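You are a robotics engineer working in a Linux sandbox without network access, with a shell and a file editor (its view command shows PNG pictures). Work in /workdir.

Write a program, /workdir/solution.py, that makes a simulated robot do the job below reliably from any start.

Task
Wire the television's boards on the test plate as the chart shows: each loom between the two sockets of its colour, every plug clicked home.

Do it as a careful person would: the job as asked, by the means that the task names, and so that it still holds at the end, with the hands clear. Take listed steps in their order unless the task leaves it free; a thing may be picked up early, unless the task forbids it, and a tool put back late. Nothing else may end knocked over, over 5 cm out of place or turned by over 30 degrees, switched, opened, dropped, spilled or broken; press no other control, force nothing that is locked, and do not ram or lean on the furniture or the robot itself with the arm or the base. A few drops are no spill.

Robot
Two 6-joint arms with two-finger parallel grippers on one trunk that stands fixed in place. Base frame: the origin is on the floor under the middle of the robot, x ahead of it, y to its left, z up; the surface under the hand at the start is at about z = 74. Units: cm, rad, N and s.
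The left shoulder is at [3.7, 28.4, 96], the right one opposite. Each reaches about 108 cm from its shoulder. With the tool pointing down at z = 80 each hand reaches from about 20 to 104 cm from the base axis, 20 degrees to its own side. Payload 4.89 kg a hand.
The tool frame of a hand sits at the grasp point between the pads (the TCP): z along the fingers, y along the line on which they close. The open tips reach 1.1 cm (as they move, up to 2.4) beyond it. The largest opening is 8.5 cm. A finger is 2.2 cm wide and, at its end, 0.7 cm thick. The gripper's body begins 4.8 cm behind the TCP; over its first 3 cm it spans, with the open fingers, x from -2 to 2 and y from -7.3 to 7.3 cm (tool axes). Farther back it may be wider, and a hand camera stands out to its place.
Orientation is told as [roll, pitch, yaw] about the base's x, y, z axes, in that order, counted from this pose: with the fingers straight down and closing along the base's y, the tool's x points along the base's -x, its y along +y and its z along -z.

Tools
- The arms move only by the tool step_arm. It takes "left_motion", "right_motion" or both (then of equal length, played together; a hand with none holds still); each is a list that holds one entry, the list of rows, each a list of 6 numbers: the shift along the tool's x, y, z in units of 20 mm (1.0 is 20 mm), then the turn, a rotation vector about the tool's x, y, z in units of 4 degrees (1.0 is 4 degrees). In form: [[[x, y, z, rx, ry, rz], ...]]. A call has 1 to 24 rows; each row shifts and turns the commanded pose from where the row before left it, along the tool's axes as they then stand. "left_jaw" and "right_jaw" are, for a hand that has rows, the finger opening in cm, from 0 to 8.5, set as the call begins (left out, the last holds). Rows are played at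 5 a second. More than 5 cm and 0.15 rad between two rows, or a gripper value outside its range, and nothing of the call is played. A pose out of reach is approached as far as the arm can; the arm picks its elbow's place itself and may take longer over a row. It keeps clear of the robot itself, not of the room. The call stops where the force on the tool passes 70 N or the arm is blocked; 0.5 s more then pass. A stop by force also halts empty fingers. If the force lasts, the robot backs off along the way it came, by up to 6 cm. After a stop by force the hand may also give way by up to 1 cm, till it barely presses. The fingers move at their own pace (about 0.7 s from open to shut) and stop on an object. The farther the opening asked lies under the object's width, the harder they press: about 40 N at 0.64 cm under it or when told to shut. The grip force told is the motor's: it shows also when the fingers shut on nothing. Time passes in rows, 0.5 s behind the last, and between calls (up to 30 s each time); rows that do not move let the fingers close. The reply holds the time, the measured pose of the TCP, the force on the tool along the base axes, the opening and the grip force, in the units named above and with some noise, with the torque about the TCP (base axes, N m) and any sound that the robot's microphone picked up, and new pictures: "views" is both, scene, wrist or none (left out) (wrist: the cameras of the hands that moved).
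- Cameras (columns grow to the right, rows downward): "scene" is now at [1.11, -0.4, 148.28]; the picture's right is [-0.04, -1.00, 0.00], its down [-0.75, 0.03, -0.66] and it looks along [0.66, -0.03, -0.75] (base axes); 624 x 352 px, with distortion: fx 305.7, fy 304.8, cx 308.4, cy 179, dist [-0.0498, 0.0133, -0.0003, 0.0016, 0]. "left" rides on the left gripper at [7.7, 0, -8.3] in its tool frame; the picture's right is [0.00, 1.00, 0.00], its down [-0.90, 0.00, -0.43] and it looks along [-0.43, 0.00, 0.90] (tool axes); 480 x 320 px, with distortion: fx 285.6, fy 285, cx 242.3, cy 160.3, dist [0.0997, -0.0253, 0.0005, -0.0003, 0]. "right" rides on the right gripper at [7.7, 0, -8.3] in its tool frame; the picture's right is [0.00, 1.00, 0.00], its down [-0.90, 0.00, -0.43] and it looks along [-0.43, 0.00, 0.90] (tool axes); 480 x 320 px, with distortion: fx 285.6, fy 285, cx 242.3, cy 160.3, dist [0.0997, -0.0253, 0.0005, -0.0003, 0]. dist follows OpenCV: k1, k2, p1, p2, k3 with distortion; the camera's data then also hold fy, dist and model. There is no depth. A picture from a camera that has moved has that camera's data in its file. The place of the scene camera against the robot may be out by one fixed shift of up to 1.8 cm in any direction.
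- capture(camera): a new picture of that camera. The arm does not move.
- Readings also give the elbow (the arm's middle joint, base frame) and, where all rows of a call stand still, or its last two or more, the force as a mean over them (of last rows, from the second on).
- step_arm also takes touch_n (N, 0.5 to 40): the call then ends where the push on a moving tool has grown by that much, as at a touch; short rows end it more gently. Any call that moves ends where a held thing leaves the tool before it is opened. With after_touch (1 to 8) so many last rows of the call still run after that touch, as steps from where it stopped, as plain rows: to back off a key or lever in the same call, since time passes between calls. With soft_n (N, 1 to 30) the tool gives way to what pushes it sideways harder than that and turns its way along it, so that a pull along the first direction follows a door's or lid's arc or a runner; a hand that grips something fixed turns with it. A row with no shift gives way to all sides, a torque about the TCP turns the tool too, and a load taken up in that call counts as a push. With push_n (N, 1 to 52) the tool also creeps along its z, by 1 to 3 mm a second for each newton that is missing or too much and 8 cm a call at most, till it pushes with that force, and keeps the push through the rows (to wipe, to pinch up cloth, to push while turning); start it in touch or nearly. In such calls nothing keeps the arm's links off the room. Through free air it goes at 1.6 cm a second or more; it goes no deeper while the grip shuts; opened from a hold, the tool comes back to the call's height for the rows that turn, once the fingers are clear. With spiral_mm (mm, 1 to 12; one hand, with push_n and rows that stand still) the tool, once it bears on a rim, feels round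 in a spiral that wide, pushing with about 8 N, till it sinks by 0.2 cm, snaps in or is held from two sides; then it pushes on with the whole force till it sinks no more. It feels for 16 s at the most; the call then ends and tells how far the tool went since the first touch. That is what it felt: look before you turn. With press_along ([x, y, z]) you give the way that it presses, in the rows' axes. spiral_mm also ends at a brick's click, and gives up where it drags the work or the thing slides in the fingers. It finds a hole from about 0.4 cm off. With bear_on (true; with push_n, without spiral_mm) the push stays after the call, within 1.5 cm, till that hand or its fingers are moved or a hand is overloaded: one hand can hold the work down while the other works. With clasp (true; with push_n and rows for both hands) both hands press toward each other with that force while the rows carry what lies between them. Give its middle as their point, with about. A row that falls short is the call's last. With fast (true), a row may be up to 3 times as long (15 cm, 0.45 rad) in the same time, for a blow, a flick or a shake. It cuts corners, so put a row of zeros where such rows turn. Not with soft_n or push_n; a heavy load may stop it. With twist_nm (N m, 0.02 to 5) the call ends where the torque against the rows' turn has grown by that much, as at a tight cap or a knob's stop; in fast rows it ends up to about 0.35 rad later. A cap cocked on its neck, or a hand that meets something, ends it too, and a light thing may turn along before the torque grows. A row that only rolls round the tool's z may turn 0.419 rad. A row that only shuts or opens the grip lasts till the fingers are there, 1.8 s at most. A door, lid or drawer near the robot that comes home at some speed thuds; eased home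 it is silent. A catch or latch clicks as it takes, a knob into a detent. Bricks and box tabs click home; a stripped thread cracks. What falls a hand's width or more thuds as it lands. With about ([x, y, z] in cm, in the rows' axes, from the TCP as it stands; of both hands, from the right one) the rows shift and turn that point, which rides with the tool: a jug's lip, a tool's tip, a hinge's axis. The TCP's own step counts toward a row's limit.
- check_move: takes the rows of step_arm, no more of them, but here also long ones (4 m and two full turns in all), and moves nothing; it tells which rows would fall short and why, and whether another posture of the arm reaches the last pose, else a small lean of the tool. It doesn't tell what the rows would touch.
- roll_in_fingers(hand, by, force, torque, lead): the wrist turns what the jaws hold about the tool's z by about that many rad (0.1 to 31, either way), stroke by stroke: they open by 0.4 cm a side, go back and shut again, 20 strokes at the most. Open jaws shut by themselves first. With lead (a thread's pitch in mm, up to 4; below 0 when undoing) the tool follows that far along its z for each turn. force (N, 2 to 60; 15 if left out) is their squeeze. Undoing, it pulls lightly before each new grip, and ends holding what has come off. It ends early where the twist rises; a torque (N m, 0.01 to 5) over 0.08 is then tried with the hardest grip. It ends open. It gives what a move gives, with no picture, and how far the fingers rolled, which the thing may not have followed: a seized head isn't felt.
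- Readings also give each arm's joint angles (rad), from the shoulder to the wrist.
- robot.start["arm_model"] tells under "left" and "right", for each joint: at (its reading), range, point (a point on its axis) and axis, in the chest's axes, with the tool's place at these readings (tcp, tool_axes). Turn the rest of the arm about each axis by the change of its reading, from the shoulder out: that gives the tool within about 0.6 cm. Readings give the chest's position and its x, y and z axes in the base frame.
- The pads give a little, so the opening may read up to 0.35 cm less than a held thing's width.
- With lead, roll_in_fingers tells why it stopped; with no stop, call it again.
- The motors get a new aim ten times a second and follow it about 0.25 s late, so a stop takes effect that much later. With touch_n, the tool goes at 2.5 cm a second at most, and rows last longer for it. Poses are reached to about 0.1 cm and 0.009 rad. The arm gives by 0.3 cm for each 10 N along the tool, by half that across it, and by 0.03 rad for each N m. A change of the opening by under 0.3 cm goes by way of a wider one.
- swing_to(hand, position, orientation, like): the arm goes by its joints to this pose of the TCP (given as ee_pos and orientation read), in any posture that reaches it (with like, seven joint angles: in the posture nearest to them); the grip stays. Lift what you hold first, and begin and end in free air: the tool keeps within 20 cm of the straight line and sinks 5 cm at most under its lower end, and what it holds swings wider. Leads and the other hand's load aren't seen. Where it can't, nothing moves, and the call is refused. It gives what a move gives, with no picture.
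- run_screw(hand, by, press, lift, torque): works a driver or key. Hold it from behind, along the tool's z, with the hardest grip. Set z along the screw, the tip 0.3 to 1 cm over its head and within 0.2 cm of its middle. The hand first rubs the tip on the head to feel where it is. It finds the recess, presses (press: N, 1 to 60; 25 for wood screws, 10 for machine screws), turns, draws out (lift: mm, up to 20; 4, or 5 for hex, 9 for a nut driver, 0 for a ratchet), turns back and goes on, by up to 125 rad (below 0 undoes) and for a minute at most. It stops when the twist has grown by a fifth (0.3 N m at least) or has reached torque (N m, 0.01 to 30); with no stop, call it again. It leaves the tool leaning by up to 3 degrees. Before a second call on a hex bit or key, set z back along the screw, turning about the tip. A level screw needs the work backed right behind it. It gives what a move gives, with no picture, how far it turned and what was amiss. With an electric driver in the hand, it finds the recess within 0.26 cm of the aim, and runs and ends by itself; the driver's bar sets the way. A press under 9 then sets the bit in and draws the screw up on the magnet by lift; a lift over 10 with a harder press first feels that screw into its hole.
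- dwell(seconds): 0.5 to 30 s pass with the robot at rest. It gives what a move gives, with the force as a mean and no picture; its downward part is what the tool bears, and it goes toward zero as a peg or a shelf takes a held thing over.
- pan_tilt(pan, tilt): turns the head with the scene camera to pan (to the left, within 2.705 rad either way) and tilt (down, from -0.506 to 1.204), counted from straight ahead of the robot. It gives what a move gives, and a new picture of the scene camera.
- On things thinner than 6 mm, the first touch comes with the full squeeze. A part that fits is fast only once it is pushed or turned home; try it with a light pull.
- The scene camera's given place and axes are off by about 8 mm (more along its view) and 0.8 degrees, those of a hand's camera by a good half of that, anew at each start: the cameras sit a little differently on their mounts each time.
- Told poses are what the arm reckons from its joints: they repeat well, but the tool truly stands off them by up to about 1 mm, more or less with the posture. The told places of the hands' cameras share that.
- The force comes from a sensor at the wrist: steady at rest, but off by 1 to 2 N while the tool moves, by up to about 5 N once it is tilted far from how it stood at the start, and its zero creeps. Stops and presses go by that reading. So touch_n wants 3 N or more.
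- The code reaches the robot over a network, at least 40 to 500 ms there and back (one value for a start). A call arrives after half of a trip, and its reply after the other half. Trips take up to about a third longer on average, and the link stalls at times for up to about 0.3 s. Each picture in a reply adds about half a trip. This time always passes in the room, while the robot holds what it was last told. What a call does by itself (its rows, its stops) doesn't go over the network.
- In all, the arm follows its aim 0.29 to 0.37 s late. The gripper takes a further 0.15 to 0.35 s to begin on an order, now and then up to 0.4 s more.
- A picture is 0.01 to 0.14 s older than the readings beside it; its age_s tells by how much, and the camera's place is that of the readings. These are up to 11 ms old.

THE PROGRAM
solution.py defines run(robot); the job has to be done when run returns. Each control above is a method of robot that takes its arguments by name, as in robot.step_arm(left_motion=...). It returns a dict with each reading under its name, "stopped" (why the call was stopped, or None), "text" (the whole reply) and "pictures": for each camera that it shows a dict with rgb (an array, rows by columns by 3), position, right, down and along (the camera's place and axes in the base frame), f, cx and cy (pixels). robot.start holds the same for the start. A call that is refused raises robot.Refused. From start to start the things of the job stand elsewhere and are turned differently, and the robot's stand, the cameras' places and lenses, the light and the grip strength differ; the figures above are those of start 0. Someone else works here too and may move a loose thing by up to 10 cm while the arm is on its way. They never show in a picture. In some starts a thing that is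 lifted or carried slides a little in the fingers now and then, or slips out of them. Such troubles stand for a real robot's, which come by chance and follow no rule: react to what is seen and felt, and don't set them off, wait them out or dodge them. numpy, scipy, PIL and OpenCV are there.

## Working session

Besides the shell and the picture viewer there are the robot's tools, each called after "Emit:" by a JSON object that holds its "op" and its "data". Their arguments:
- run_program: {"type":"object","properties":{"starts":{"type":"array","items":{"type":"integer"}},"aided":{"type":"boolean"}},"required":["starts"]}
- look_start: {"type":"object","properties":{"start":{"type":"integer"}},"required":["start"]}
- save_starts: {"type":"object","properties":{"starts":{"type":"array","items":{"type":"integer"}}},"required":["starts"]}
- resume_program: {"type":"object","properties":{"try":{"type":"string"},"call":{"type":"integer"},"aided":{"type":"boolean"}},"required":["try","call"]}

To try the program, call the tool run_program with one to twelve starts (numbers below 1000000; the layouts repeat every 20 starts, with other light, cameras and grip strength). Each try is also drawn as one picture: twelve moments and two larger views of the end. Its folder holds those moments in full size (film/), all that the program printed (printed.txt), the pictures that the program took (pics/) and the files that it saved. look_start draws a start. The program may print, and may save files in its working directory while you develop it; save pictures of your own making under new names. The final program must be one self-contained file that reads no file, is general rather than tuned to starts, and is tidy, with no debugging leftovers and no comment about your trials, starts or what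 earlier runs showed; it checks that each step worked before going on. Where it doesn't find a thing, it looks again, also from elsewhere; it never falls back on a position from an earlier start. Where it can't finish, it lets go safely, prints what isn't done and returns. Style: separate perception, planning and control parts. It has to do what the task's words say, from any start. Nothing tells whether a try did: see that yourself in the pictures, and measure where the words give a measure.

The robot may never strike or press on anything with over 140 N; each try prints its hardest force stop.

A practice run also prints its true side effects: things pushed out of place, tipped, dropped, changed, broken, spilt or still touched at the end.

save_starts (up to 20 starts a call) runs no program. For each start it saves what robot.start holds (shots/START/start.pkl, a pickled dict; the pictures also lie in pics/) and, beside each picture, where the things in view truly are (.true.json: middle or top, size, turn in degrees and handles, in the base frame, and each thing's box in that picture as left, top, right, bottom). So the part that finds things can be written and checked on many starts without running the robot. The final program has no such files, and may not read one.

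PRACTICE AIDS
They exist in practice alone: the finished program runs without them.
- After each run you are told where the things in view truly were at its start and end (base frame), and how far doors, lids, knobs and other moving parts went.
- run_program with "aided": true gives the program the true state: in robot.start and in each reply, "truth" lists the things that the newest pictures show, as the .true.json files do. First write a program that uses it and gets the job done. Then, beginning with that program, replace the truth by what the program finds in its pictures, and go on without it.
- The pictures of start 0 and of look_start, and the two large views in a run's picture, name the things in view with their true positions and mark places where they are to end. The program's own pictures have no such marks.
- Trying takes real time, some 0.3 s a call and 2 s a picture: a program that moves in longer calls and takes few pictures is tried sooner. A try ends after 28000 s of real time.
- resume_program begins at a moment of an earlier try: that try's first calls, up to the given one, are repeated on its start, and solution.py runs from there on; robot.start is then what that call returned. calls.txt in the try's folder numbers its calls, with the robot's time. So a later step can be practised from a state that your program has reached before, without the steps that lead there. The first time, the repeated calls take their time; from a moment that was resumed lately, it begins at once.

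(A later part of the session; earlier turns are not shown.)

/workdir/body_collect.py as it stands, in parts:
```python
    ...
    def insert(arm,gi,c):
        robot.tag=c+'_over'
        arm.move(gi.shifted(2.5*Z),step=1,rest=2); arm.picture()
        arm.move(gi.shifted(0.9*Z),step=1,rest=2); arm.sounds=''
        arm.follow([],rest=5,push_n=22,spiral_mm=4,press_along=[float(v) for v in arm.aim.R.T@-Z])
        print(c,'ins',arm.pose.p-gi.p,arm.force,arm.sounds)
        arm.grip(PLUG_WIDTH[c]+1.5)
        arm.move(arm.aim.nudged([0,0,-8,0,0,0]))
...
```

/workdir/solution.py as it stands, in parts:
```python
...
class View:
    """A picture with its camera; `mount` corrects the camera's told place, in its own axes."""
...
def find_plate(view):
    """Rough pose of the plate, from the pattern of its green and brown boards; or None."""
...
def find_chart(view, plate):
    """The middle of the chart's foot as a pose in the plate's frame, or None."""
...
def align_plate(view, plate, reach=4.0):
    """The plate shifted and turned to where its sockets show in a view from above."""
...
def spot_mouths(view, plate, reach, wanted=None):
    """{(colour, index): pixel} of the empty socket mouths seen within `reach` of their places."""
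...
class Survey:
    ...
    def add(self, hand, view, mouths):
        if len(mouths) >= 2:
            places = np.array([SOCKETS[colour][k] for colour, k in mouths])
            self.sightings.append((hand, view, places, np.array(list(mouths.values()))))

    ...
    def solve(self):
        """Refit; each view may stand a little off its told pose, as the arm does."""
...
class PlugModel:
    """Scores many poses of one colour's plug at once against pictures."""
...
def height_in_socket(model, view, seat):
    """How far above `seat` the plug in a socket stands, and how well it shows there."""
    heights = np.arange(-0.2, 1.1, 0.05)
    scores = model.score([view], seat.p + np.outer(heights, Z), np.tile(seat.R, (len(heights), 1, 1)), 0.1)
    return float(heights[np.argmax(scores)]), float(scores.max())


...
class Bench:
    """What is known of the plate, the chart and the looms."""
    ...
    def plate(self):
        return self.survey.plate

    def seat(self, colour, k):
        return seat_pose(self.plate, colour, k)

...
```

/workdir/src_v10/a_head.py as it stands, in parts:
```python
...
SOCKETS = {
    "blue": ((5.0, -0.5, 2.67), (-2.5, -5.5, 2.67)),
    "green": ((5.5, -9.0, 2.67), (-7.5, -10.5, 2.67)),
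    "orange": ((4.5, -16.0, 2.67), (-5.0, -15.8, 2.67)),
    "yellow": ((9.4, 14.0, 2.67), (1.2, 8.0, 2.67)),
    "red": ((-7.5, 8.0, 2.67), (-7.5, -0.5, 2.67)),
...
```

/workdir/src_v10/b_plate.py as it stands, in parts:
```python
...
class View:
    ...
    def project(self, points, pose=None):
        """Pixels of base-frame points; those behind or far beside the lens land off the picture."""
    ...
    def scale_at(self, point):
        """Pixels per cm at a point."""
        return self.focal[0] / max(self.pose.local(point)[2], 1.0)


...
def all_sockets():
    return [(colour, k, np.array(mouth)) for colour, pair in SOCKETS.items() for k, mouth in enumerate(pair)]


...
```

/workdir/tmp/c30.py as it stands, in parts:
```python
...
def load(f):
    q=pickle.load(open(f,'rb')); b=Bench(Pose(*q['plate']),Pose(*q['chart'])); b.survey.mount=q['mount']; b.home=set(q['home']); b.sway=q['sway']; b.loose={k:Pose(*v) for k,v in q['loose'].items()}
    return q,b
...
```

```bash
cd /workdir && python3 - <<'E'
import glob
from PIL import Image, ImageDraw
fs=sorted(glob.glob('runs/087_start5200/pics/*.png'))[-16:]
W=Image.new('RGB',(4*480,4*320))
for i,f in enumerate(fs):
    im=Image.open(f).convert('RGB').resize((480,320)); ImageDraw.Draw(im).text((5,5),f[-16:],fill='yellow')
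    W.paste(im,(i%4*480,i//4*320))
W.save('tmp/sheet5200.png')
E
sed -n '/^# PLANNING/,/^# CONTROL/p' solution.py | head -260
```

```text
# PLANNING
# =============================================================================================

TOOL_DOWN = np.diag([-1.0, 1.0, -1.0])
CAMERA_AT = np.array([7.7, 0.0, -8.3])
CAMERA_ALONG = unit([-0.43, 0.0, 0.90])
OTHER_FACE = Pose(np.zeros(3), turn(math.pi * Z))  # a plug is the same from both faces
WIDE_OPEN = 8.5
RUN_UP = 7.0        # the straight way to a grasp, along the fingers
HOVER = 2.5         # a held plug waits this high over its seat
TRAVEL_HEIGHT = 24.0
SHOULDER, WRIST_BEHIND, EASY_REACH = np.array([3.7, 28.4, 96.0]), 24.2, 81.0

# Kinds of grasp: the fingers' slants, and their spin about the plug (degrees).
BY_SIDES, STEEPLY = ((48, 55, 62, 70), 0), ((35, 41), 0)
BY_FACES = ((38, 48, 62), 90), ((38, 48, 62), -90)

# Where a loom's second plug can be stood, from its first socket and along the plate's axes.
STANDS = {"blue": ((0.7, 8.3),), "green": ((0, -13.2),), "orange": ((0, -8.8),),
          "yellow": ((0, 8.5), (0, -8.0)), "red": ((-0.3, -9.0),)}
SPARE_STANDS = tuple(itertools.product((0, -3, 3, -6, 6), (-8.5, 8.5, -5.5, 5.5)))
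# Seen from a plug that is held tongue-down, its twin hangs this far aside and below.
HANG_ASIDE, HANG_BELOW = 4.0, 13.6
ARCH_LIFT = 17.0    # a plug raised this high draws its fallen lead upright


def tool_axes(yaw, lean):
    """Tool axes with the fingers pointing down and, by `lean`, towards the heading `yaw` (degrees)."""
    return turn(math.radians(yaw) * Z) @ turn(-math.radians(lean) * Y) @ TOOL_DOWN


def camera_pose(target, distance, axes):
    """The tool pose with these axes from which the hand camera looks at `target`."""
    return Pose(np.asarray(target, float) - axes @ (CAMERA_ALONG * distance + CAMERA_AT), axes)


def between(start, end, step=3.0, angle=0.12):
    """Evenly spaced poses from one pose (left out) to another."""
    distance, spin = start.gap(end)
    count = max(1, math.ceil(distance / step), math.ceil(spin / angle))
    return [start.towards(end, (k + 1) / count) for k in range(count)]


def along(poses, step=3.0, angle=0.25):
    return poses[:1] + [pose for a, b in zip(poses, poses[1:]) for pose in between(a, b, step, angle)]


def backed(tool, by=RUN_UP):
    return tool.shifted(-by * tool.R[:, 2])


def at_height(pose, z):
    return pose.shifted((z - pose.p[2]) * Z)


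def raised(tool, z, side):
    """A tool pose at least this high, drawn towards the robot if the arm on that side would have to stretch."""
    tool = at_height(tool, max(tool.p[2], z))
    ahead, aside, up = backed(tool, WRIST_BEHIND).p - SHOULDER * [1, side, 1]
    return tool.shifted(-np.clip(ahead - math.sqrt(max(EASY_REACH ** 2 - aside ** 2 - up ** 2, 0)), 0, 15) * X)


def finger_reach(opening):
    """How far the fingertips stand beyond the TCP."""
    return 2.44 - 1.32 * ((opening - 1.5) / 7) ** 2


@functools.lru_cache(maxsize=None)
def hand_shape(opening):
    """The hand as balls in the tool frame, one a row: x, y, z, radius."""
    tip, gap = finger_reach(opening), opening / 2
    balls = [(0, 0, z, 3.9) for z in (-9, -12.5, -16, -19)] + [(0, 0, -23.8, 4.6)]
    balls += [(8.0, 0, -9.5, 2.1), (5.0, 0, -10, 1.2), (-5.0, 0, -8.5, 2.2)]  # camera, its stalk, the block opposite
    for sign in (-1, 1):
        balls += [(0, sign * (gap + 1.5), -3.8, 2), (0, sign * 4.9, -6.5, 2)]
        for back, x, y in itertools.product((0, 0.4, 0.9, 1.6, 2.6), np.linspace(-1.1, 1.1, 5), (0, 0.4, 0.8)):
            balls.append((x, sign * (gap + y), tip - back, 0))
        for back, x in itertools.product((0.55, 1.0, 1.5, 2.1, 2.8, 3.5, 4.3, 5.1), (-0.9, 0, 0.9)):
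            out = np.interp(back, (0.55, 1.8, 3.4, 5.1), (1.45, 1.8, 2.4, 3.1))
            balls.append((x, sign * (gap + out), tip - back, 0))
    return np.array(balls)


def box_in(frame, low, high):
    low, high = np.array(low, float), np.array(high, float)
    return Pose(frame.apply((low + high) / 2), frame.R), (high - low) / 2


def plug_box(colour, plug):
    half = PLUG_WIDTH[colour] / 2
    return box_in(plug, (-PLUG_HALF_THICK, -half, PLUG_BACK), (PLUG_HALF_THICK, half, PLUG_TIP))


def lead_between(first, second, sway=np.zeros(3)):
    """Points along the curve that a lead takes between its two plugs."""
    ends = [plug.apply(PLUG_BACK * Z) for plug in (first, second)]
    pull = 0.72 * math.sqrt(max(LEAD_LENGTH ** 2 - np.sum((ends[0] - ends[1]) ** 2), 0)) - 0.4 * np.linalg.norm(sway)
    bends = [end - pull * plug.R[:, 2] + sway for end, plug in zip(ends, (first, second))]
    t = np.linspace(0, 1, 30)[:, None]
    return (1 - t) ** 3 * ends[0] + 3 * (1 - t) * t * ((1 - t) * bends[0] + t * bends[1]) + t ** 3 * ends[1]


def seat_pose(plate, colour, k):
    """Where a plug is when it is home in a socket."""
    return plate @ Pose(np.array(SOCKETS[colour][k]) + PLUG_FRONT * Z, plug_axes(-Z, -X))


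def fixed_boxes(plate, chart):
    """The plate with all that stands on it, and the chart (or the strip where it may be)."""
    boxes = [box_in(plate, (x0, y0, -1), (x1, y1, top)) for x0, x1, y0, y1, top in PLATE_PARTS]
    for colour, _, mouth in all_sockets():
        half = np.array([SOCKET_HALF_THICK, PLUG_WIDTH[colour] / 2 + SOCKET_WALL, 0])
        boxes.append(box_in(plate, mouth - half - 2 * Z, mouth + half))
    foot = plate @ (chart or plate_pose(PLATE_HALF[0] + 3, 0, 0, 0))
    half = CHART_HALF_WIDTH + (1 if chart else 12)
    boxes.append(box_in(foot.nudged([0, 0, 0, 0, CHART_LEAN, 0]), (-0.8, -half, -1), (14, half, CHART_LENGTH + 2)))
    return boxes


class Room:
    """What the hand keeps off: the table, boxes, lying leads, arched leads (which give way) and failed grasps."""

    def __init__(self, table, boxes, leads, arches, misses):
        self.table, self.boxes, self.leads, self.arches, self.misses = table, boxes, leads, arches, misses
        self.middles, self.axes, self.halves = map(np.array, zip(*((f.p, f.R, half) for f, half in self.boxes)))
        self.lead_tree, self.arch_tree = (cKDTree(np.vstack([[0, 0, -999], *lines])) for lines in (leads, arches))

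    def plus(self, boxes=(), leads=(), arches=()):
        return Room(self.table, [*self.boxes, *boxes], [*self.leads, *leads], [*self.arches, *arches], self.misses)

    def misgiving(self, tool):
        """About 0.75 for each grasp like this that has failed, less for one from another side or a little away."""
        gaps = (backed(tool, -2).gap(backed(miss, -2)) for miss in self.misses)
        return sum(math.exp(-distance ** 2) * (0.25 + 0.5 * math.exp(-4 * angle ** 2)) for distance, angle in gaps)

    def box_gap(self, points):
        """Each point's distance from the nearest box; below zero inside one."""
        over = abs(np.einsum("nbi,bij->nbj", points[:, None] - self.middles, self.axes)) - self.halves
        return (np.linalg.norm(np.maximum(over, 0), axis=-1) + np.minimum(over.max(-1), 0)).min(1)

    def table_gap(self, points):
        """The least distance of these points from the boxes and the lying leads."""
        return float(min(self.box_gap(points).min(), self.lead_tree.query(points)[0].min()))

    def gap(self, tools, opening):
        """The hand's least distance from firm things.  The table is well known and may just be touched."""
        shape = hand_shape(opening)
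        points, radii = np.vstack([tool.apply(shape[:, :3]) for tool in tools]), np.tile(shape[:, 3], len(tools))
        gaps = np.minimum(self.box_gap(points), self.lead_tree.query(points)[0] - LEAD_RADIUS) - radii
        height = np.min(points[:, 2] - radii) - self.table
        return float(min(gaps.min(), 0.4 + min(height, 8 * height)))

    def arch_gaps(self, tools, opening):
        shape = hand_shape(opening)
        return np.array([np.min(self.arch_tree.query(tool.apply(shape[:, :3]))[0] - shape[:, 3]) for tool in tools])

    def brush(self, tools, opening):
        """How much the hand comes among the arches on its way through these poses."""
        return float(np.maximum(1.5 - self.arch_gaps(tools, opening), 0).sum())

    def free(self, tools, opening, margin):
        return self.arch_gaps(tools, opening).min() > margin and self.gap(tools, opening) > margin

    def way_out(self, tool, opening):
        """Waypoints that draw the hand back.  From under an arch it first slips out low and sideways."""
        def trouble(way):
            tools, rising = along([tool] + way, 1.5)[2:], between(*([tool] + way)[-2:], 1.5)
            return (self.brush(rising, opening) + 0.1 * self.brush(tools, opening) + 0.3 * len(tools)
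                    + 10 * max(0.5 - self.gap(tools, opening), 0))

        clear, well_clear = (tool.nudged(times * np.array([1.35, 0, -1.9, 0, 0, 0])) for times in (1, 2.5))
        beside = [clear.nudged([0, aside, 0, 0, 0, 0]) for aside in (-8, -5, 5, 8)]
        ways = [[backed(tool, RUN_UP + 2)], [well_clear, backed(well_clear, 5)]]
        return min(ways + [[clear, out, backed(out)] for out in beside], key=trouble)

    def way_down(self, goal, opening, side):
        """Waypoints from on high to a pose.  Near an arch the hand comes down farther back and moves in level."""
        behind = goal.shifted(-8 * goal.R[:, 2] * [1, 1, 0])
        direct, roundabout = ([raised(way[0], self.table + TRAVEL_HEIGHT, side)] + way
                              for way in ([goal], [behind, goal]))
        gap = self.arch_gaps(along(direct, 1.5), opening).min()
        if (gap < 2.5 and self.free(along(roundabout[:2], 1.5), opening, max(gap, 0) + 1)
                and self.free(along(roundabout[1:], 1.5), opening, max(gap - 0.3, 0.3))):
            return roundabout
        return direct

    def route(self, start, goal, opening, side):
        """Waypoints for an empty hand: straight where that is free, else over the top."""
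        if self.free(along([start, goal]), opening, 2.0):
            return [goal]
        return [raised(start, self.table + TRAVEL_HEIGHT, side)] + self.way_down(goal, opening, side)


@dataclass(frozen=True)
class Grasp:
    """The tool in the plug's frame, the width between the shut pads, and the play at each open one."""
    hold: Pose
    width: float
    play: float
    cost: float

    @property
    def jaw(self):
        return round(self.width + 2 * self.play, 2)


def slanted(tip, slant, width, spin):
    """A hold across the plug's y, the fingers slanted from its face towards its tongue; then spun about its z."""
    sin, cos = math.sin(slant), math.cos(slant)
    axes = np.array([[sin, 0, -cos], [0, 1, 0], [cos, 0, sin]])
    hold = Pose(np.array(tip) - finger_reach(width) * axes[:, 2], axes)
    return Pose(np.zeros(3), turn(math.radians(spin) * Z)) @ hold


@functools.lru_cache(maxsize=None)
def body_grasps(colour, kind=BY_SIDES):
    """Grasps by a plug's narrow sides or, with a spin, by its faces; the best first.

    All leave the pads clear of the socket once the plug is home.
    """
    slants, spin = kind
    width, deep = (2 * PLUG_HALF_THICK, PLUG_WIDTH[colour] / 2) if spin else (PLUG_WIDTH[colour], PLUG_HALF_THICK)
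    side = np.array(list(itertools.product(np.linspace(-0.9, 0.9, 10) * deep, [0], np.linspace(-1.3, 0.6, 20))))
    grasps = []
    for degrees, spare, out in itertools.product(slants, (0.4, 0.6, 0.85, 1.1),
                                                 (-0.5, -0.15, 0.2, 0.5) if spin else (0.25, 0.4, 0.48, 0.6)):
        slant = math.radians(degrees)
        tip = (out, 0, PLUG_FRONT - spare - min((deep + SOCKET_WALL - out) / math.tan(slant), 1.1 * math.cos(slant)))
        on_pad = slanted(tip, slant, width, 0).local(side)
        covered = np.mean((abs(on_pad[:, 0]) < 1.1) & (on_pad[:, 2] < finger_reach(width)))
        for play in (0.65, 0.5, 0.35):
            cost = 0.85 * (0.6 - covered) + 0.008 * abs(degrees - 55) + 2 * (0.65 - play) ** 2
            grasps.append(Grasp(slanted(tip, slant, width, spin), width, play, cost))
    return sorted(grasps, key=lambda grasp: grasp.cost)


@functools.lru_cache(maxsize=None)
def lead_grasps(behind, roll):
    """Pinches, from all sides, of a straight lead so far behind its plug.  Shallow ones by a pad's corner are poor."""
    grasps = []
    for degrees, spin, (deep, play, cost) in itertools.product(
            (0, 20, 35, 50), range(0, 360, 20),
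            ((1.6, 0.9, 0), (0.9, 0.6, 0.15), (0.65, 0.55, 0.25), (0.4, 0.55, 0.35), (0.4, 0.35, 0.5))):
        slant = math.radians(degrees)
        tip = (1.1 * math.sin(slant) - deep, 0, PLUG_BACK - behind + 1 - 1.1 * math.cos(slant))
        hold = slanted(tip, slant, 2 * LEAD_RADIUS, spin).nudged([0, 0, 0, 0, 0, roll])
        grasps.append(Grasp(hold, 2 * LEAD_RADIUS, play, cost + 0.2 * behind + 0.002 * degrees / deep ** 2))
    return grasps


def pinch_places(plug, lead):
    """(distance behind the plug, the pose that the plug would have if its lead ran straight on from there)."""
    yield 1.3, plug
    for k in (4, 6):
        way = unit(lead[k - 1] - lead[k + 1])
        axes = plug_axes(way, unit(np.cross(np.cross(way, plug.R[:, 0]), way)))
        yield k * LEAD_STEP, Pose(lead[k] + (k * LEAD_STEP - PLUG_BACK) * way, axes)


def best_grasp(room, plug, goal, grasps):
```

View /workdir/tmp/sheet5200.png

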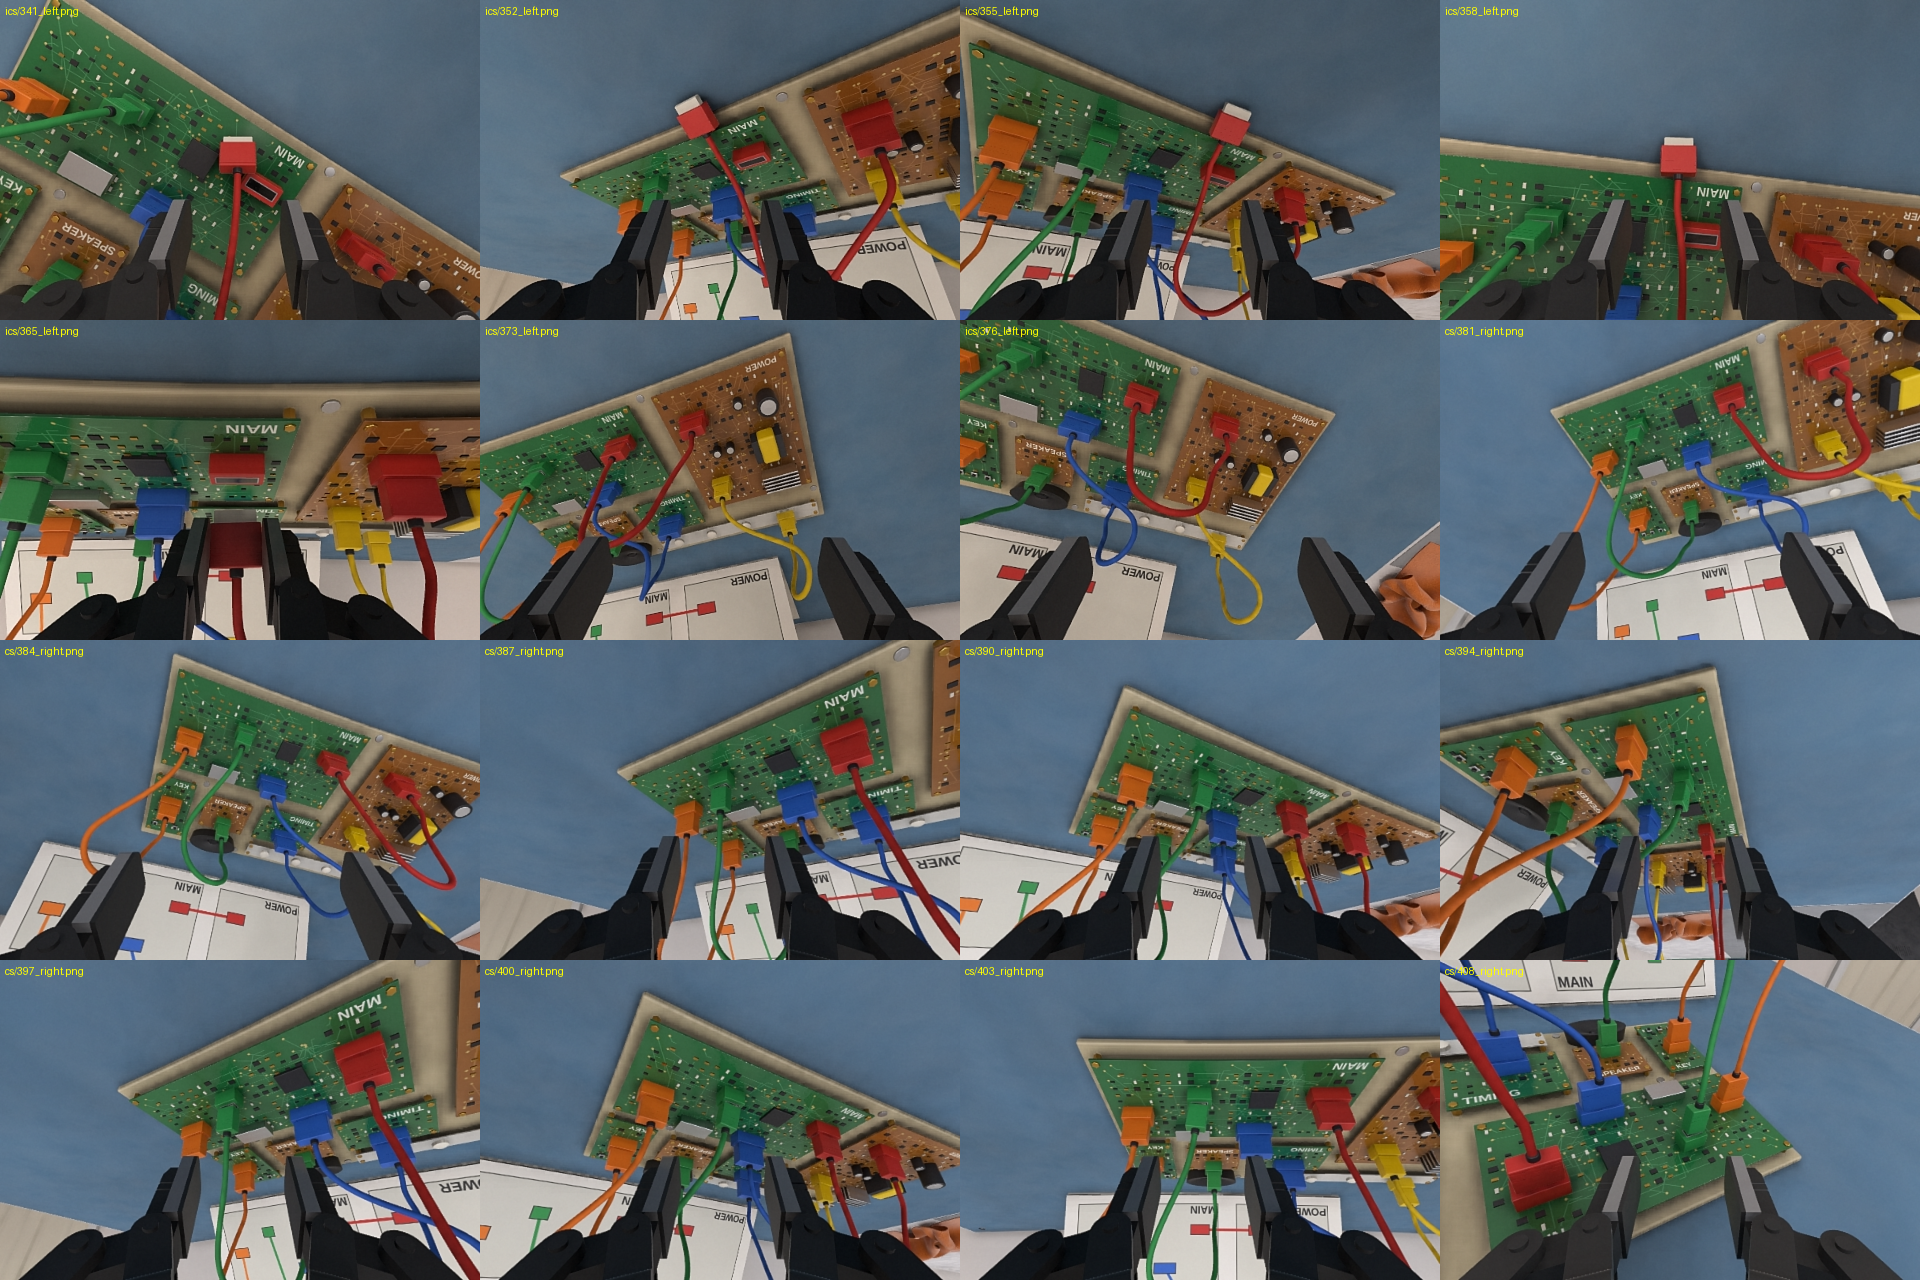

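```bash
cd /workdir && sed -n '/^def height_in_socket/,/^def /p;/^def find_anyhow/,/^def /p;/^def best_grasp/,/^def /p;/^def ways_to_take/,/^def /p;/^def viewpoints/,/^def /p;/^def fetch_route/,/^def /p;/^def shift_plans/,/^def /p;/^def pick_plans/,/^def /p' solution.py; grep -n "_FIT =\|_FIT,.*=\|SPREAD =" solution.py; ls src; cat > tmp/replay.py <<'E'
import json,glob,sys,numpy as np, importlib.util
from PIL import Image
sys.path.insert(0,'/workdir')
import solution as S
def pic(f):
    d=json.load(open(f[:-4]+'.json')); d['rgb']=np.array(Image.open(f).convert('RGB')); return d
def survey(run):
    fs=sorted(glob.glob(run+'/pics/*.png'),key=lambda f:int(f.split('/')[-1].split('_')[0]))
    sc=[f for f in fs if 'scene' in f][-1]
    scene=S.View(pic(sc)); plate=S.find_plate(scene); b=S.Bench(plate,S.find_chart(scene,plate)); sv=b.survey
    hs=[f for f in fs[fs.index(sc)+1:]]
    for n,f in enumerate(hs[:8]):
        hand='left' if 'left' in f else 'right'
        v=S.View(pic(f),sv.mount[hand]); pl=S.align_plate(v,sv.plate,7) if n%4==0 else sv.plate
        if not sv.sightings: sv.plate=pl
        sv.add(hand,v,S.spot_mouths(v,pl,0.9)); sv.solve()
    return b,hs
if __name__=='__main__':
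    b,hs=survey('runs/087_start5200'); print(b.plate.p)
    for f in hs[-11:]:
        hand='left' if 'left' in f else 'right'
        v=S.View(pic(f),b.survey.mount[hand])
        print(f[-13:],'mouths',list(S.spot_mouths(v,b.plate,0.4)),[(c,k,np.round(S.height_in_socket(S.PlugModel(c),v,b.seat(c,k)),2).tolist()) for c,k in (('green',0),('green',1),('red',1))])
E
time python3 tmp/replay.py
```

```text
def find_anyhow(model, views, points, table, is_free):
    """Fits of plugs that stand, lean or lie, the best first; one of three or more views may miss a plug.

    `points` are the places to try; `is_free` tells which places can hold a plug's middle.
    """
    dice, fits = np.random.default_rng(0), []
    for pair in itertools.combinations(views, 2):
        places = model.solid(pair, points)
        places = places[is_free(places)] if len(places) else places
        if not len(places):
            continue
        axes = Rotation.from_quat(dice.normal(size=(min(150000, 600 * len(places)), 4))).as_matrix()
        axes = axes[axes[:, 2, 2] < 0.25]
        for plug, score in model.search(pair, places[dice.integers(len(places), size=len(axes))], axes, FREE_SPREAD, 8):
            clear = pair
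            if score > 0.45:
                clear = model.clearest(views, plug) if len(views) > 2 else pair
                spun = (plug.nudged([0, 0, 0, 0, 0, k * math.pi / 4]) for k in range(4))
                plug, score = max((model.refine(clear, pose, NEAR_SPREAD) for pose in spun), key=lambda fit: fit[1])
            plug, score = settled(model, clear, (plug, score), table)
            lowest = plug.apply(model.body_outline[0])[:, 2].min()
            if score > 0.45 and plug.R[2, 2] < 0.45 and lowest > table - 0.3 and is_free(plug.p[None])[0]:
                fits.append((plug, score))
    return distinct_fits(fits)


def height_in_socket(model, view, seat):
def height_in_socket(model, view, seat):
    """How far above `seat` the plug in a socket stands, and how well it shows there."""
    heights = np.arange(-0.2, 1.1, 0.05)
    scores = model.score([view], seat.p + np.outer(heights, Z), np.tile(seat.R, (len(heights), 1, 1)), 0.1)
    return float(heights[np.argmax(scores)]), float(scores.max())


def trace_lead(views, colour, plug, length):
def best_grasp(room, plug, goal, grasps):
    """The grasp with the best balance of room and firmness, both at `plug` and at `goal`; or None."""
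    enough, best = 0.45, (-math.inf, None)
    for grasp in grasps:
        if enough - grasp.cost <= best[0]:
            break
        tool = plug @ grasp.hold
        gap, cost = room.gap([tool], grasp.jaw), grasp.cost + room.misgiving(tool)
        if gap > 0 and cost < grasp.cost + 1 and min(gap, enough) - cost > best[0]:
            gap = min(gap, room.gap([goal @ grasp.hold] + [backed(tool, by) for by in (1, 3, RUN_UP)], grasp.jaw))
            if gap > 0 and min(gap, enough) - cost > best[0]:
                best = (min(gap, enough) - cost, grasp)
    return best[1]


def stand_pose(room, colour, seat, stand):
def ways_to_take(plug, seat):
    """Pairs of a second plug's pose and a kind of grasp, in the order of preference."""
    for pose in faces(plug, seat):
        yield righted(pose), BY_SIDES
        yield righted(pose), STEEPLY
        yield pose, BY_FACES[int(pose.R[2, 1] < 0)]


def face_up(plug):
def pick_plans(room, colour, plug, twin, seat, margin=0.5):
    """Ways to take a lying loom and stand it up, as (grasp, plug poses), the plainest first."""
    grasp = best_grasp(room.plus([plug_box(colour, twin)]), plug, seat, body_grasps(colour))
    for swing in (0, 15, 30, 45, 60) if grasp else ():
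        rise = stand_up(plug, twin, swing)
        tools = along([pose @ grasp.hold for pose in rise])
        if room.free(tools, grasp.width, 0.3) and room.free(tools[4:], grasp.width, margin):
            yield grasp, rise


def carry_routes(room, start, seat, stand, grasp):
def fetch_route(room, plug, seat, grasp):
    """Plug poses from where a loom's second plug stands to over its socket."""
    def trouble(route):
        poses = along(route, 1.5)
        tools = [pose @ grasp.hold for pose in poses]
        tips = np.array([pose.apply(PLUG_TIP * Z) for pose in poses])
        gap = min(room.gap(tools, grasp.width), room.box_gap(tips).min())
        return room.brush(tools, grasp.width) + 0.05 * len(poses) + 10 * max(0.8 - gap, 0)

    routes = []
    for rise, back, share in itertools.product((0.5, 3, 6), (0, 2), (0, 0.6, 1)):
        top = max(seat.p[2] + HOVER, plug.p[2] + 1.5) + rise
        corner = seat.shifted(seat.R @ [back, share * seat.local(plug.p)[1], 0])
        routes.append([at_height(plug, top), at_height(corner, top), seat.shifted(HOVER * Z)])
    return min(routes, key=trouble)


@dataclass(frozen=True)
class Move:
    """A plug's move by its lead: from, to, how high over the table at least, and what speaks against it."""
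    start: Pose
    goal: Pose
    height: float
    cost: float


def shift_plans(room, lead, moves, roll):
def shift_plans(room, lead, moves, roll):
    """Ways to make one of the moves with the hand so rolled about its z, as (grasp, plug poses), the best first."""
    plans = []
    for move, behind, start in ((move, *place) for move in moves for place in pinch_places(move.start, lead)):
        top = max(start.p[2] + 1, move.goal.p[2] + 1, room.table + move.height)
        while room.box_gap(np.array([at_height(pose, top).p for pose in along([start, move.goal], 1.0)])).min() < 1.5:
            top += 0.5
        path = [start, at_height(start, top), at_height(move.goal, top), move.goal]
        for grasp in lead_grasps(behind, roll):
            ends = [start @ grasp.hold, move.goal @ grasp.hold]
            gap = room.gap(ends, grasp.jaw) if max(tool.R[2, 2] for tool in ends) < -0.45 else 0
            if gap <= 0:
                continue
            tools = along([backed(ends[0])] + [pose @ grasp.hold for pose in path] + [backed(ends[1])], 4, 0.5)
            awkward = sum(0.3 * abs(tool.R[2, 1]) + 0.3 * max(-tool.R[0, 2], 0) + 0.1 * tool.R[0, 0] for tool in ends)
            if room.gap(tools, grasp.jaw) > 0:
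                hindrance = room.misgiving(ends[0]) + 0.05 * room.brush(tools, grasp.jaw) - min(gap, 0.6)
                plans.append((move.cost + grasp.cost + awkward + hindrance, grasp, path))
    return [plan[1:] for plan in sorted(plans, key=lambda plan: plan[0])]


def standing_moves(plug, seated, stand):
def viewpoints(room, target, opening):
    """Free tool poses that show `target`: low and near ones first, each well apart from the one before."""
    options = []
    for yaw, (distance, lean) in itertools.product(range(-75, 76, 15), ((23, 30), (28, 20), (33, 5))):
        pose = camera_pose(target, distance, tool_axes(yaw, lean))
        if room.free([pose], opening, 1.5):
            options.append((0.1 * distance + 0.015 * abs(abs(yaw) - 25), pose))
    taken = []
    while options:
        def worth(option):
            sight = option[1].R @ CAMERA_ALONG
            apart = min((math.acos(min(1.0, sight @ other.R @ CAMERA_ALONG)) for other in taken), default=0)
            return 4 * min(apart, 0.8) - option[0]

        taken.append(options.pop(max(range(len(options)), key=lambda k: worth(options[k])))[1])
        yield taken[-1]


# =============================================================================================
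# CONTROL
# =============================================================================================

class Trouble(Exception):
    """A step did not work."""


class OutOfReach(Trouble):
    """The arm has gone as far as it can."""


def rows_from(start, poses):
606:LYING_SPREAD = (0, 0.2, 0.2, 0.12, 0, 0)
607:FREE_SPREAD = (0.25, 0.25, 0.25, 0.2, 0.2, 0.25)
608:NEAR_SPREAD = (0.12, 0.12, 0.12, 0.1, 0.1, 0.15)
609:HELD_SPREAD = (0.005, 0.08, 0.3, 0.08, 0.002, 0.01)
610:HELD_BY_FACES_SPREAD = (0.08, 0.005, 0.3, 0.002, 0.08, 0.01)
611:SURE_FIT, FAIR_FIT, NO_FIT = 0.55, 0.49, 0.3
a_head.py
b_plate.py
c_plug.py
e_plan.py
f_arm.py
g_job.py
[ 73.55155821 -10.96994102  73.90421077]
/373_left.png mouths [] [('green', 0, [-0.05, 0.24]), ('green', 1, [0.5, 0.4]), ('red', 1, [-0.1, 0.5])]
/376_left.png mouths [] [('green', 0, [-0.2, 0.44]), ('green', 1, [0.45, 0.45]), ('red', 1, [-0.2, 0.47])]
381_right.png mouths [] [('green', 0, [-0.1, 0.45]), ('green', 1, [0.5, 0.42]), ('red', 1, [-0.2, 0.5])]
384_right.png mouths [] [('green', 0, [0.1, 0.47]), ('green', 1, [0.5, 0.36]), ('red', 1, [-0.2, 0.48])]
387_right.png mouths [] [('green', 0, [-0.15, 0.15]), ('green', 1, [0.4, 0.48]), ('red', 1, [-0.05, 0.6])]
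390_right.png mouths [] [('green', 0, [-0.2, 0.24]), ('green', 1, [-0.2, 0.32]), ('red', 1, [-0.1, 0.48])]
394_right.png mouths [] [('green', 0, [-0.2, 0.36]), ('green', 1, [-0.2, 0.3]), ('red', 1, [-0.15, 0.46])]
397_right.png mouths [] [('green', 0, [-0.1, 0.12]), ('green', 1, [0.35, 0.46]), ('red', 1, [-0.1, 0.59])]
400_right.png mouths [] [('green', 0, [-0.15, 0.28]), ('green', 1, [-0.0, 0.31]), ('red', 1, [0.05, 0.48])]
403_right.png mouths [] [('green', 0, [-0.05, 0.48]), ('green', 1, [0.35, 0.33]), ('red', 1, [-0.1, 0.51])]
408_right.png mouths [] [('green', 0, [-0.15, 0.52]), ('green', 1, [0.35, 0.48]), ('red', 1, [-0.2, 0.59])]
real	0m2.207s
user	0m2.361s
sys	0m0.198s
```

View /workdir/runs/087_start5200/film/08_800s.png

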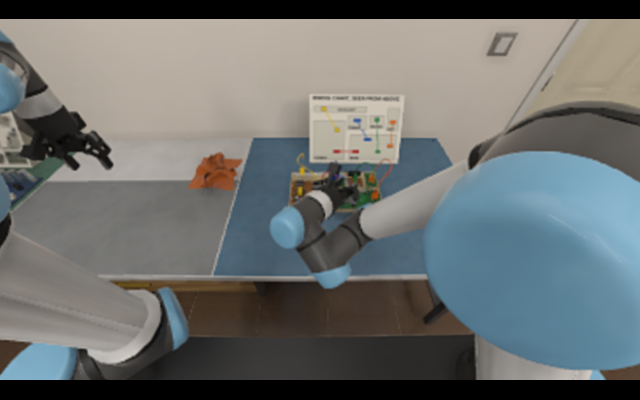

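```bash
cd /workdir && cat > tmp/cmp.py <<'E'
import sys; sys.path.insert(0,'tmp')
from replay import *
from multiprocessing import Pool
def one(run):
    b,hs=survey(run); out=[]
    for hand in ('left','right'):
        fs=[f for f in hs if hand in f][-2:]
        if '5200' in run and '087' in run: fs=[f for f in hs if f.split('/')[-1][:3] in (('373','376') if hand=='left' else ('381','384'))]
        vs=[S.View(pic(f),b.survey.mount[hand]) for f in fs]
        for c,k,_ in S.all_sockets():
            if (S.SOCKETS[c][0][1]>0)==(hand=='left') if c!='red' else hand=='left':
                hs_=[S.height_in_socket(S.PlugModel(c),v,b.seat(c,k)) for v in vs]
                if min(h for h,_ in hs_)>0.1: out.append((c,k,np.round(hs_,2).tolist()))
    return run,out
if __name__=='__main__':
    for r,o in Pool(6).map(one,sorted(glob.glob('runs/08[567]_*'))): print(r,o)
    b,hs=survey('runs/087_start5200')
    W=Image.new('RGB',(4*360,2*360))
    for i,n in enumerate(('376','381','384','387','390','397','403','408')):
        f=[f for f in hs if f.split('/')[-1][:3]==n][0]; v=S.View(pic(f),b.survey.mount['left' if 'left' in f else 'right'])
        u,w=v.project(b.seat('green',1).p); s=2.5*v.scale_at(b.seat('green',1).p)
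        W.paste(Image.open(f).convert('RGB').crop((u-s,w-s,u+s,w+s)).resize((360,360),Image.BICUBIC),(i%4*360,i//4*360))
    W.save('tmp/zoom5200.png')
E
time python3 tmp/cmp.py
```

```text
runs/085_start220 []
runs/085_start222 []
runs/085_start223 [('green', 1, [[0.2, 0.36], [0.4, 0.37]])]
runs/085_start224 []
runs/085_start225 []
runs/085_start226 []
runs/085_start227 []
runs/085_start228 []
runs/085_start229 []
runs/085_start230 []
runs/085_start238 []
runs/085_start239 []
runs/086_start240 []
runs/086_start241 []
runs/086_start251 []
runs/086_start252 []
runs/086_start253 [('green', 1, [[0.25, 0.39], [0.15, 0.39]])]
runs/086_start254 []
runs/086_start255 []
runs/086_start256 []
runs/086_start257 []
runs/086_start258 [('green', 1, [[0.25, 0.39], [0.2, 0.39]])]
runs/086_start260 []
runs/086_start267 []
runs/087_start167 []
runs/087_start177 []
runs/087_start178 []
runs/087_start200 []
runs/087_start31407 []
runs/087_start38 []
runs/087_start5200 [('green', 1, [[0.5, 0.42], [0.5, 0.36]])]
runs/087_start64 []
runs/087_start66 []
runs/087_start68 []
runs/087_start82 []
runs/087_start99 []
real	0m35.013s
user	1m5.985s
sys	0m1.703s
```

View /workdir/tmp/zoom5200.png

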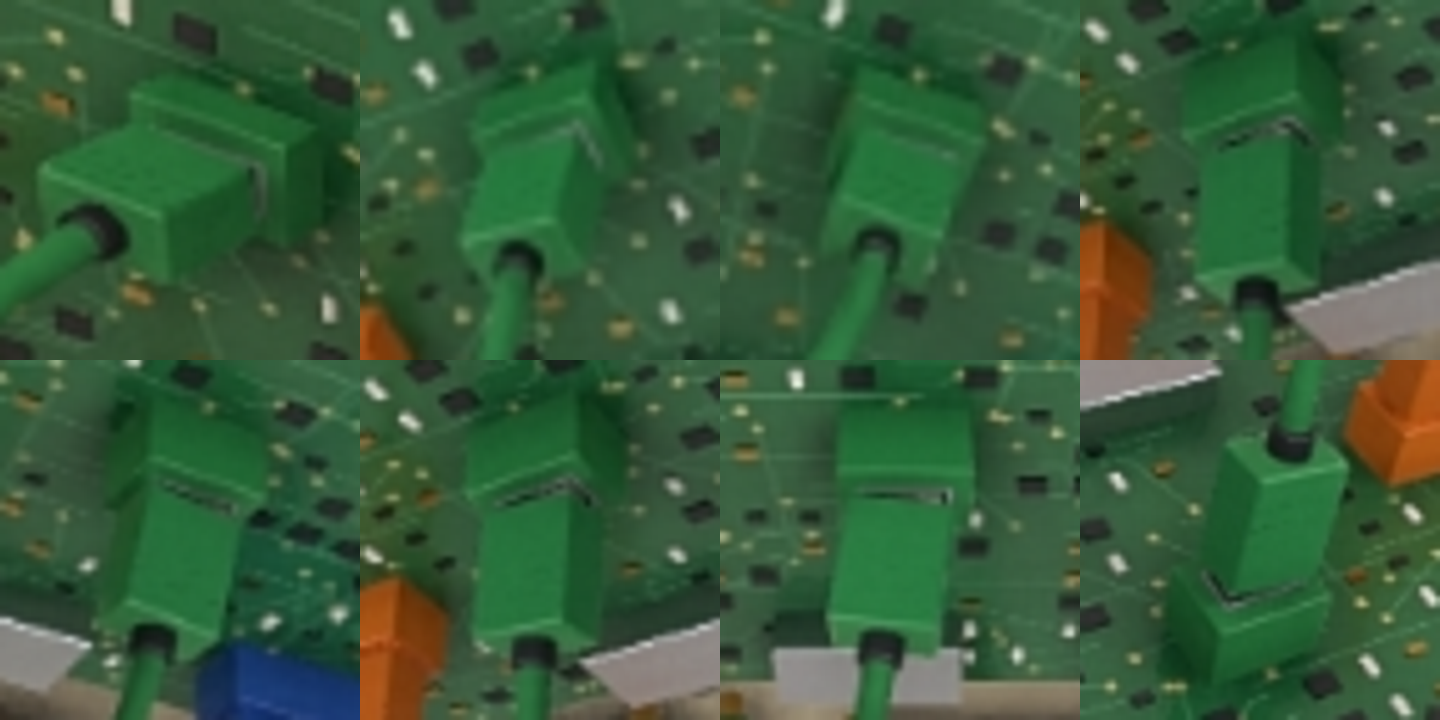

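```bash
cd /workdir && cat build.sh; cat dev.py | head -120; python3 - <<'E'
import pickle,glob,numpy as np
s=pickle.load(open(sorted(glob.glob('shots/*/start.pkl'))[0],'rb'))
m=s['arm_model']['right']
for k,v in m.items(): print(k,v)
E
```

```text
#!/bin/sh
# ./build.sh [extra files]: concatenates the sources
cd /workdir && cat src/*.py "$@" > solution.py && python -m pyflakes solution.py 2>/dev/null; python -c "import ast;ast.parse(open('/workdir/solution.py').read())"


# ---------------------------------------------------------------- development wrapper
import pickle, time as _time, traceback
np.set_printoptions(formatter={'float':lambda x:('%.2f'%x).replace('-0.00','0').replace('0.00','0')},linewidth=200)
LOG=open('log.txt','w')
def log(*a): print(*a,file=LOG,flush=True)
class Spy:
    def __init__(s,robot):
        s.robot=robot; s.start=robot.start; s.Refused=robot.Refused; s.truth=robot.start.get('truth'); s.n=0; s.tag=''; s.job=None
    def __getattr__(s,name):
        f=getattr(s.robot,name)
        def g(**kw):
            r=f(**kw); s.n+=1
            if r.get('truth'): s.truth=r['truth']
            if name=='step_arm':
                ex=[l for l in r['text'].split('\n') if not l.startswith(('left_','right_','chest','head pan','time','left joints','right joints'))]
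                ex=[e for e in ex if not e.startswith(('the left tool went','the right tool went','heard: snap','stops so far')) and 'it sank and bears' not in e]
                if ex: log('      [%d]'%s.n,[e[:220] for e in ex])
            if name=='check_move' and 'short' in r['text']: log('      [%d] check:'%s.n,r['text'][:160].replace('\n',' '))
            for c,p in (r.get('pictures') or {}).items():
                q=dict(p); q['tag']=s.tag; q['cam']=c; q['truth']=r.get('truth'); j=s.job; b=j and j.bench
                if b: q.update(plate=(b.plate.p,b.plate.R),mount=dict(b.survey.mount),chart=b.chart and (b.chart.p,b.chart.R),home=set(b.home),sway=dict(b.sway),loose={k:(v.p,v.R) for k,v in b.loose.items()},tool=c in j.arms and (j.arms[c].pose.p,j.arms[c].pose.R))
                pickle.dump(q,open('p%03d_%s.pkl'%(s.n,s.tag),'wb'))
            return r
        return g
    def things(s,pre):
        t=s.truth or []
        t=t['things'] if isinstance(t,dict) else t
        return [x for x in t if x['name'].startswith(pre)]
SPY=None
Arm.force=property(lambda s:np.array(s.readings[s.hand+'_wrist_force'],float))
def show(v):
    if isinstance(v,Pose):
        P=SPY.job.bench.plate if SPY.job.bench else Pose(np.zeros(3),np.eye(3))
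        return 'P(%s a%s n%s)'%(P.local(v.p),P.R.T@v.R[:,2],P.R.T@v.R[:,0])
    if isinstance(v,Grasp): return 'G(slant%.0f at%s play%.2f c%.2f)'%(np.degrees(np.arcsin(np.clip(v.hold.R[2,2],-1,1))),v.hold.apply([0,0,finger_reach(v.width)]),v.play,v.cost)
    if isinstance(v,Arm): return v.hand
    if isinstance(v,(list,tuple)): return '['+' '.join(show(x) for x in v[:4])+']'
    if isinstance(v,float): return '%.2f'%v
    if isinstance(v,(str,int,bool,type(None))): return str(v)
    if isinstance(v,np.ndarray) and v.size<7: return str(v)
    return '.'
class T(tuple):
    def __new__(c,*a): return tuple.__new__(c,a)
    def __repr__(s): return '%s y%.0f t%.0f'%s
def tell(c):
    P=SPY.job.bench.plate
    return [T(P.local(x['centre']),x['yaw'],x['tilt']) for x in SPY.things(c+' plug')]
def wrap(cls,name,tag=True,ret=True,args=True):
    f=getattr(cls,name)
    def g(self,*a,**k):
        old=SPY.tag; c=[x for x in a if isinstance(x,str)]
        if tag: SPY.tag=(c[0][0]+'_' if c else '')+name
        if args: log('[%d] %s'%(SPY.n,name),*([show(x) for x in a] if name!='shift_plug' else [len(a[3])]))
        try: r=f(self,*a,**k)
        except Trouble as t: log('   TROUBLE in',name,t); raise
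        finally: SPY.tag=old
        if ret and r is not None: log('   %s ->'%name,show(r))
        if name in('look_closely','search') and SPY.truth: log('   truth',tell(c[0]))
        if name in('shift_plug',) and SPY.truth: SPY.capture(camera='scene'); log('   truth',tell(c[0]))
        if name=='inspect': log('   missing',[(c,k) for c in SOCKETS for k in self.bench.empty(c)])
        if name=='plug_in' and SPY.truth: log('   truth',tell(c[0]))
        if name=='close_on': log('   opening %.2f off'%a[0].opening,a[0].pose.p-(a[1]@a[2].hold).p)
        if name=='find_bench': log('   plate',(b:=self.bench).plate.p,np.degrees(rotvec_of(b.plate.R)[2]).round(2),'chart',b.chart and b.chart.p,[len(x[2]) for x in b.survey.sightings])
        return r
    setattr(cls,name,g)
for _n in 'find_bench look_closely search close_on plug_in shift_plug lay_ready untangle set_down_anew first_plug second_plug let_go inspect'.split():
    if hasattr(Job,_n): wrap(Job,_n)
wrap(Job,'look_over',args=False)
_wo=Room.way_out
def _way_out(self,tool,o):
    r=_wo(self,tool,o)
    if len(r)>1: log('   way_out',len(r),r[-2].p-tool.p,'tool z',tool.R[:,2])
    return r
Room.way_out=_way_out
_pf=Job.plan_first
def _plan_first(self,arm,c,plug,twin,stand):
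    r=_pf(self,arm,c,plug,twin,stand); log('   plan_first',show(plug),'twin',plug.local(twin.p),stand,r and 'swing %.0f top %.0f'%(np.degrees(np.arccos(np.clip(plug.R[:,2]@(r[1][1]@r[0].hold.inverse()).R[:,0],-1,1))),r[2][0].p[2]-76)); return r
Job.plan_first=_plan_first
_go=Arm.go
def _go2(self,waypoints,**k):
    if SPY.tag.endswith('first_plug') and k=={'step':1.0} and len(waypoints)==2:
        c=[c for c in SOCKETS if c[0]==SPY.tag[0]][0]; old=SPY.tag; SPY.tag=c[0]+'_hang'
        if SPY.truth: self.picture()
        SPY.tag=old; t=tell(c)
        if len(t)==2: t.sort(key=lambda x:-x[0][2]); log('   hang',t[1][0]-t[0][0],t)
    return _go(self,waypoints,**k)
Arm.go=_go2
_his=height_in_socket
def height_in_socket(m,v,seat):
    r=_his(m,v,seat); log('   height',m.colour,SPY.job.bench.plate.local(seat.p)[:2],'%.2f %.2f'%r) if r[0]>0.3 else 0; return r

_pd=Arm.press_down
def _press(self,*a):
    p=self.pose.p; r=_pd(self,*a); log('   press',a,r,'went',self.pose.p-p,'force',self.force,'opening %.2f'%self.opening); return r
Arm.press_down=_press
_rf=PlugModel.refine
def _refine(self,views,pose,spread,*a,**k):
    r=_rf(self,views,pose,spread,*a,**k)
    if traceback.extract_stack()[-2].name not in('search','find_anyhow','settled','<genexpr>'):
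        d=pose.inverse()@r[0]; log('   refine %.2f by'%r[1],d.p,np.degrees(rotvec_of(d.R)).round(0),show(r[0]),'truth',[t for t in tell(self.colour) if np.linalg.norm(t[0]-SPY.job.bench.plate.local(r[0].p))<2][:1])
    return r
PlugModel.refine=_refine
_init=Job.__init__
def _jinit(self,robot): _init(self,robot); SPY.job=self
Job.__init__=_jinit
_run=run
def run(robot):
    global SPY
    SPY=Spy(robot); t=_time.time()
    try: _run(SPY)
    finally: log('real time %.0f s'%(_time.time()-t))
at [-0.36861, 0.07487, 0.0, 1.78268, 1.85703, 1.56975, -0.36774]
range [[-2.96706, 2.96706], [-1.65806, 1.95477], [0.0, 0.0], [0.03491, 2.86234], [-1.15192, 4.76475], [-2.96706, 2.96706], [-3.05433, 3.05433]]
point [[6.0, -42.0, 0.0], [10.97, -29.13, 0.0], [10.97, -29.13, 0.0], [9.22, -42.49, 42.38], [44.29, -56.04, 31.29], [48.87, -44.2, 31.29], [58.19, -47.79, 21.29]]
axis [[0.0, 0.0, 1.0], [0.3604, 0.9328, 0.0], [0.0, 0.0, 0.0], [0.3604, 0.9328, 0.0], [-0.3604, -0.9328, 0.0], [-0.9328, 0.3604, 0.0006], [-0.0002, 0.0011, -1.0]]
slides [False, False, False, False, False, False, False]
tcp [58.19, -47.77, 7.08]
tool_axes [[-1.0, 0.001, 0.0002], [0.001, 1.0, 0.0011], [-0.0002, 0.0011, -1.0]]
```

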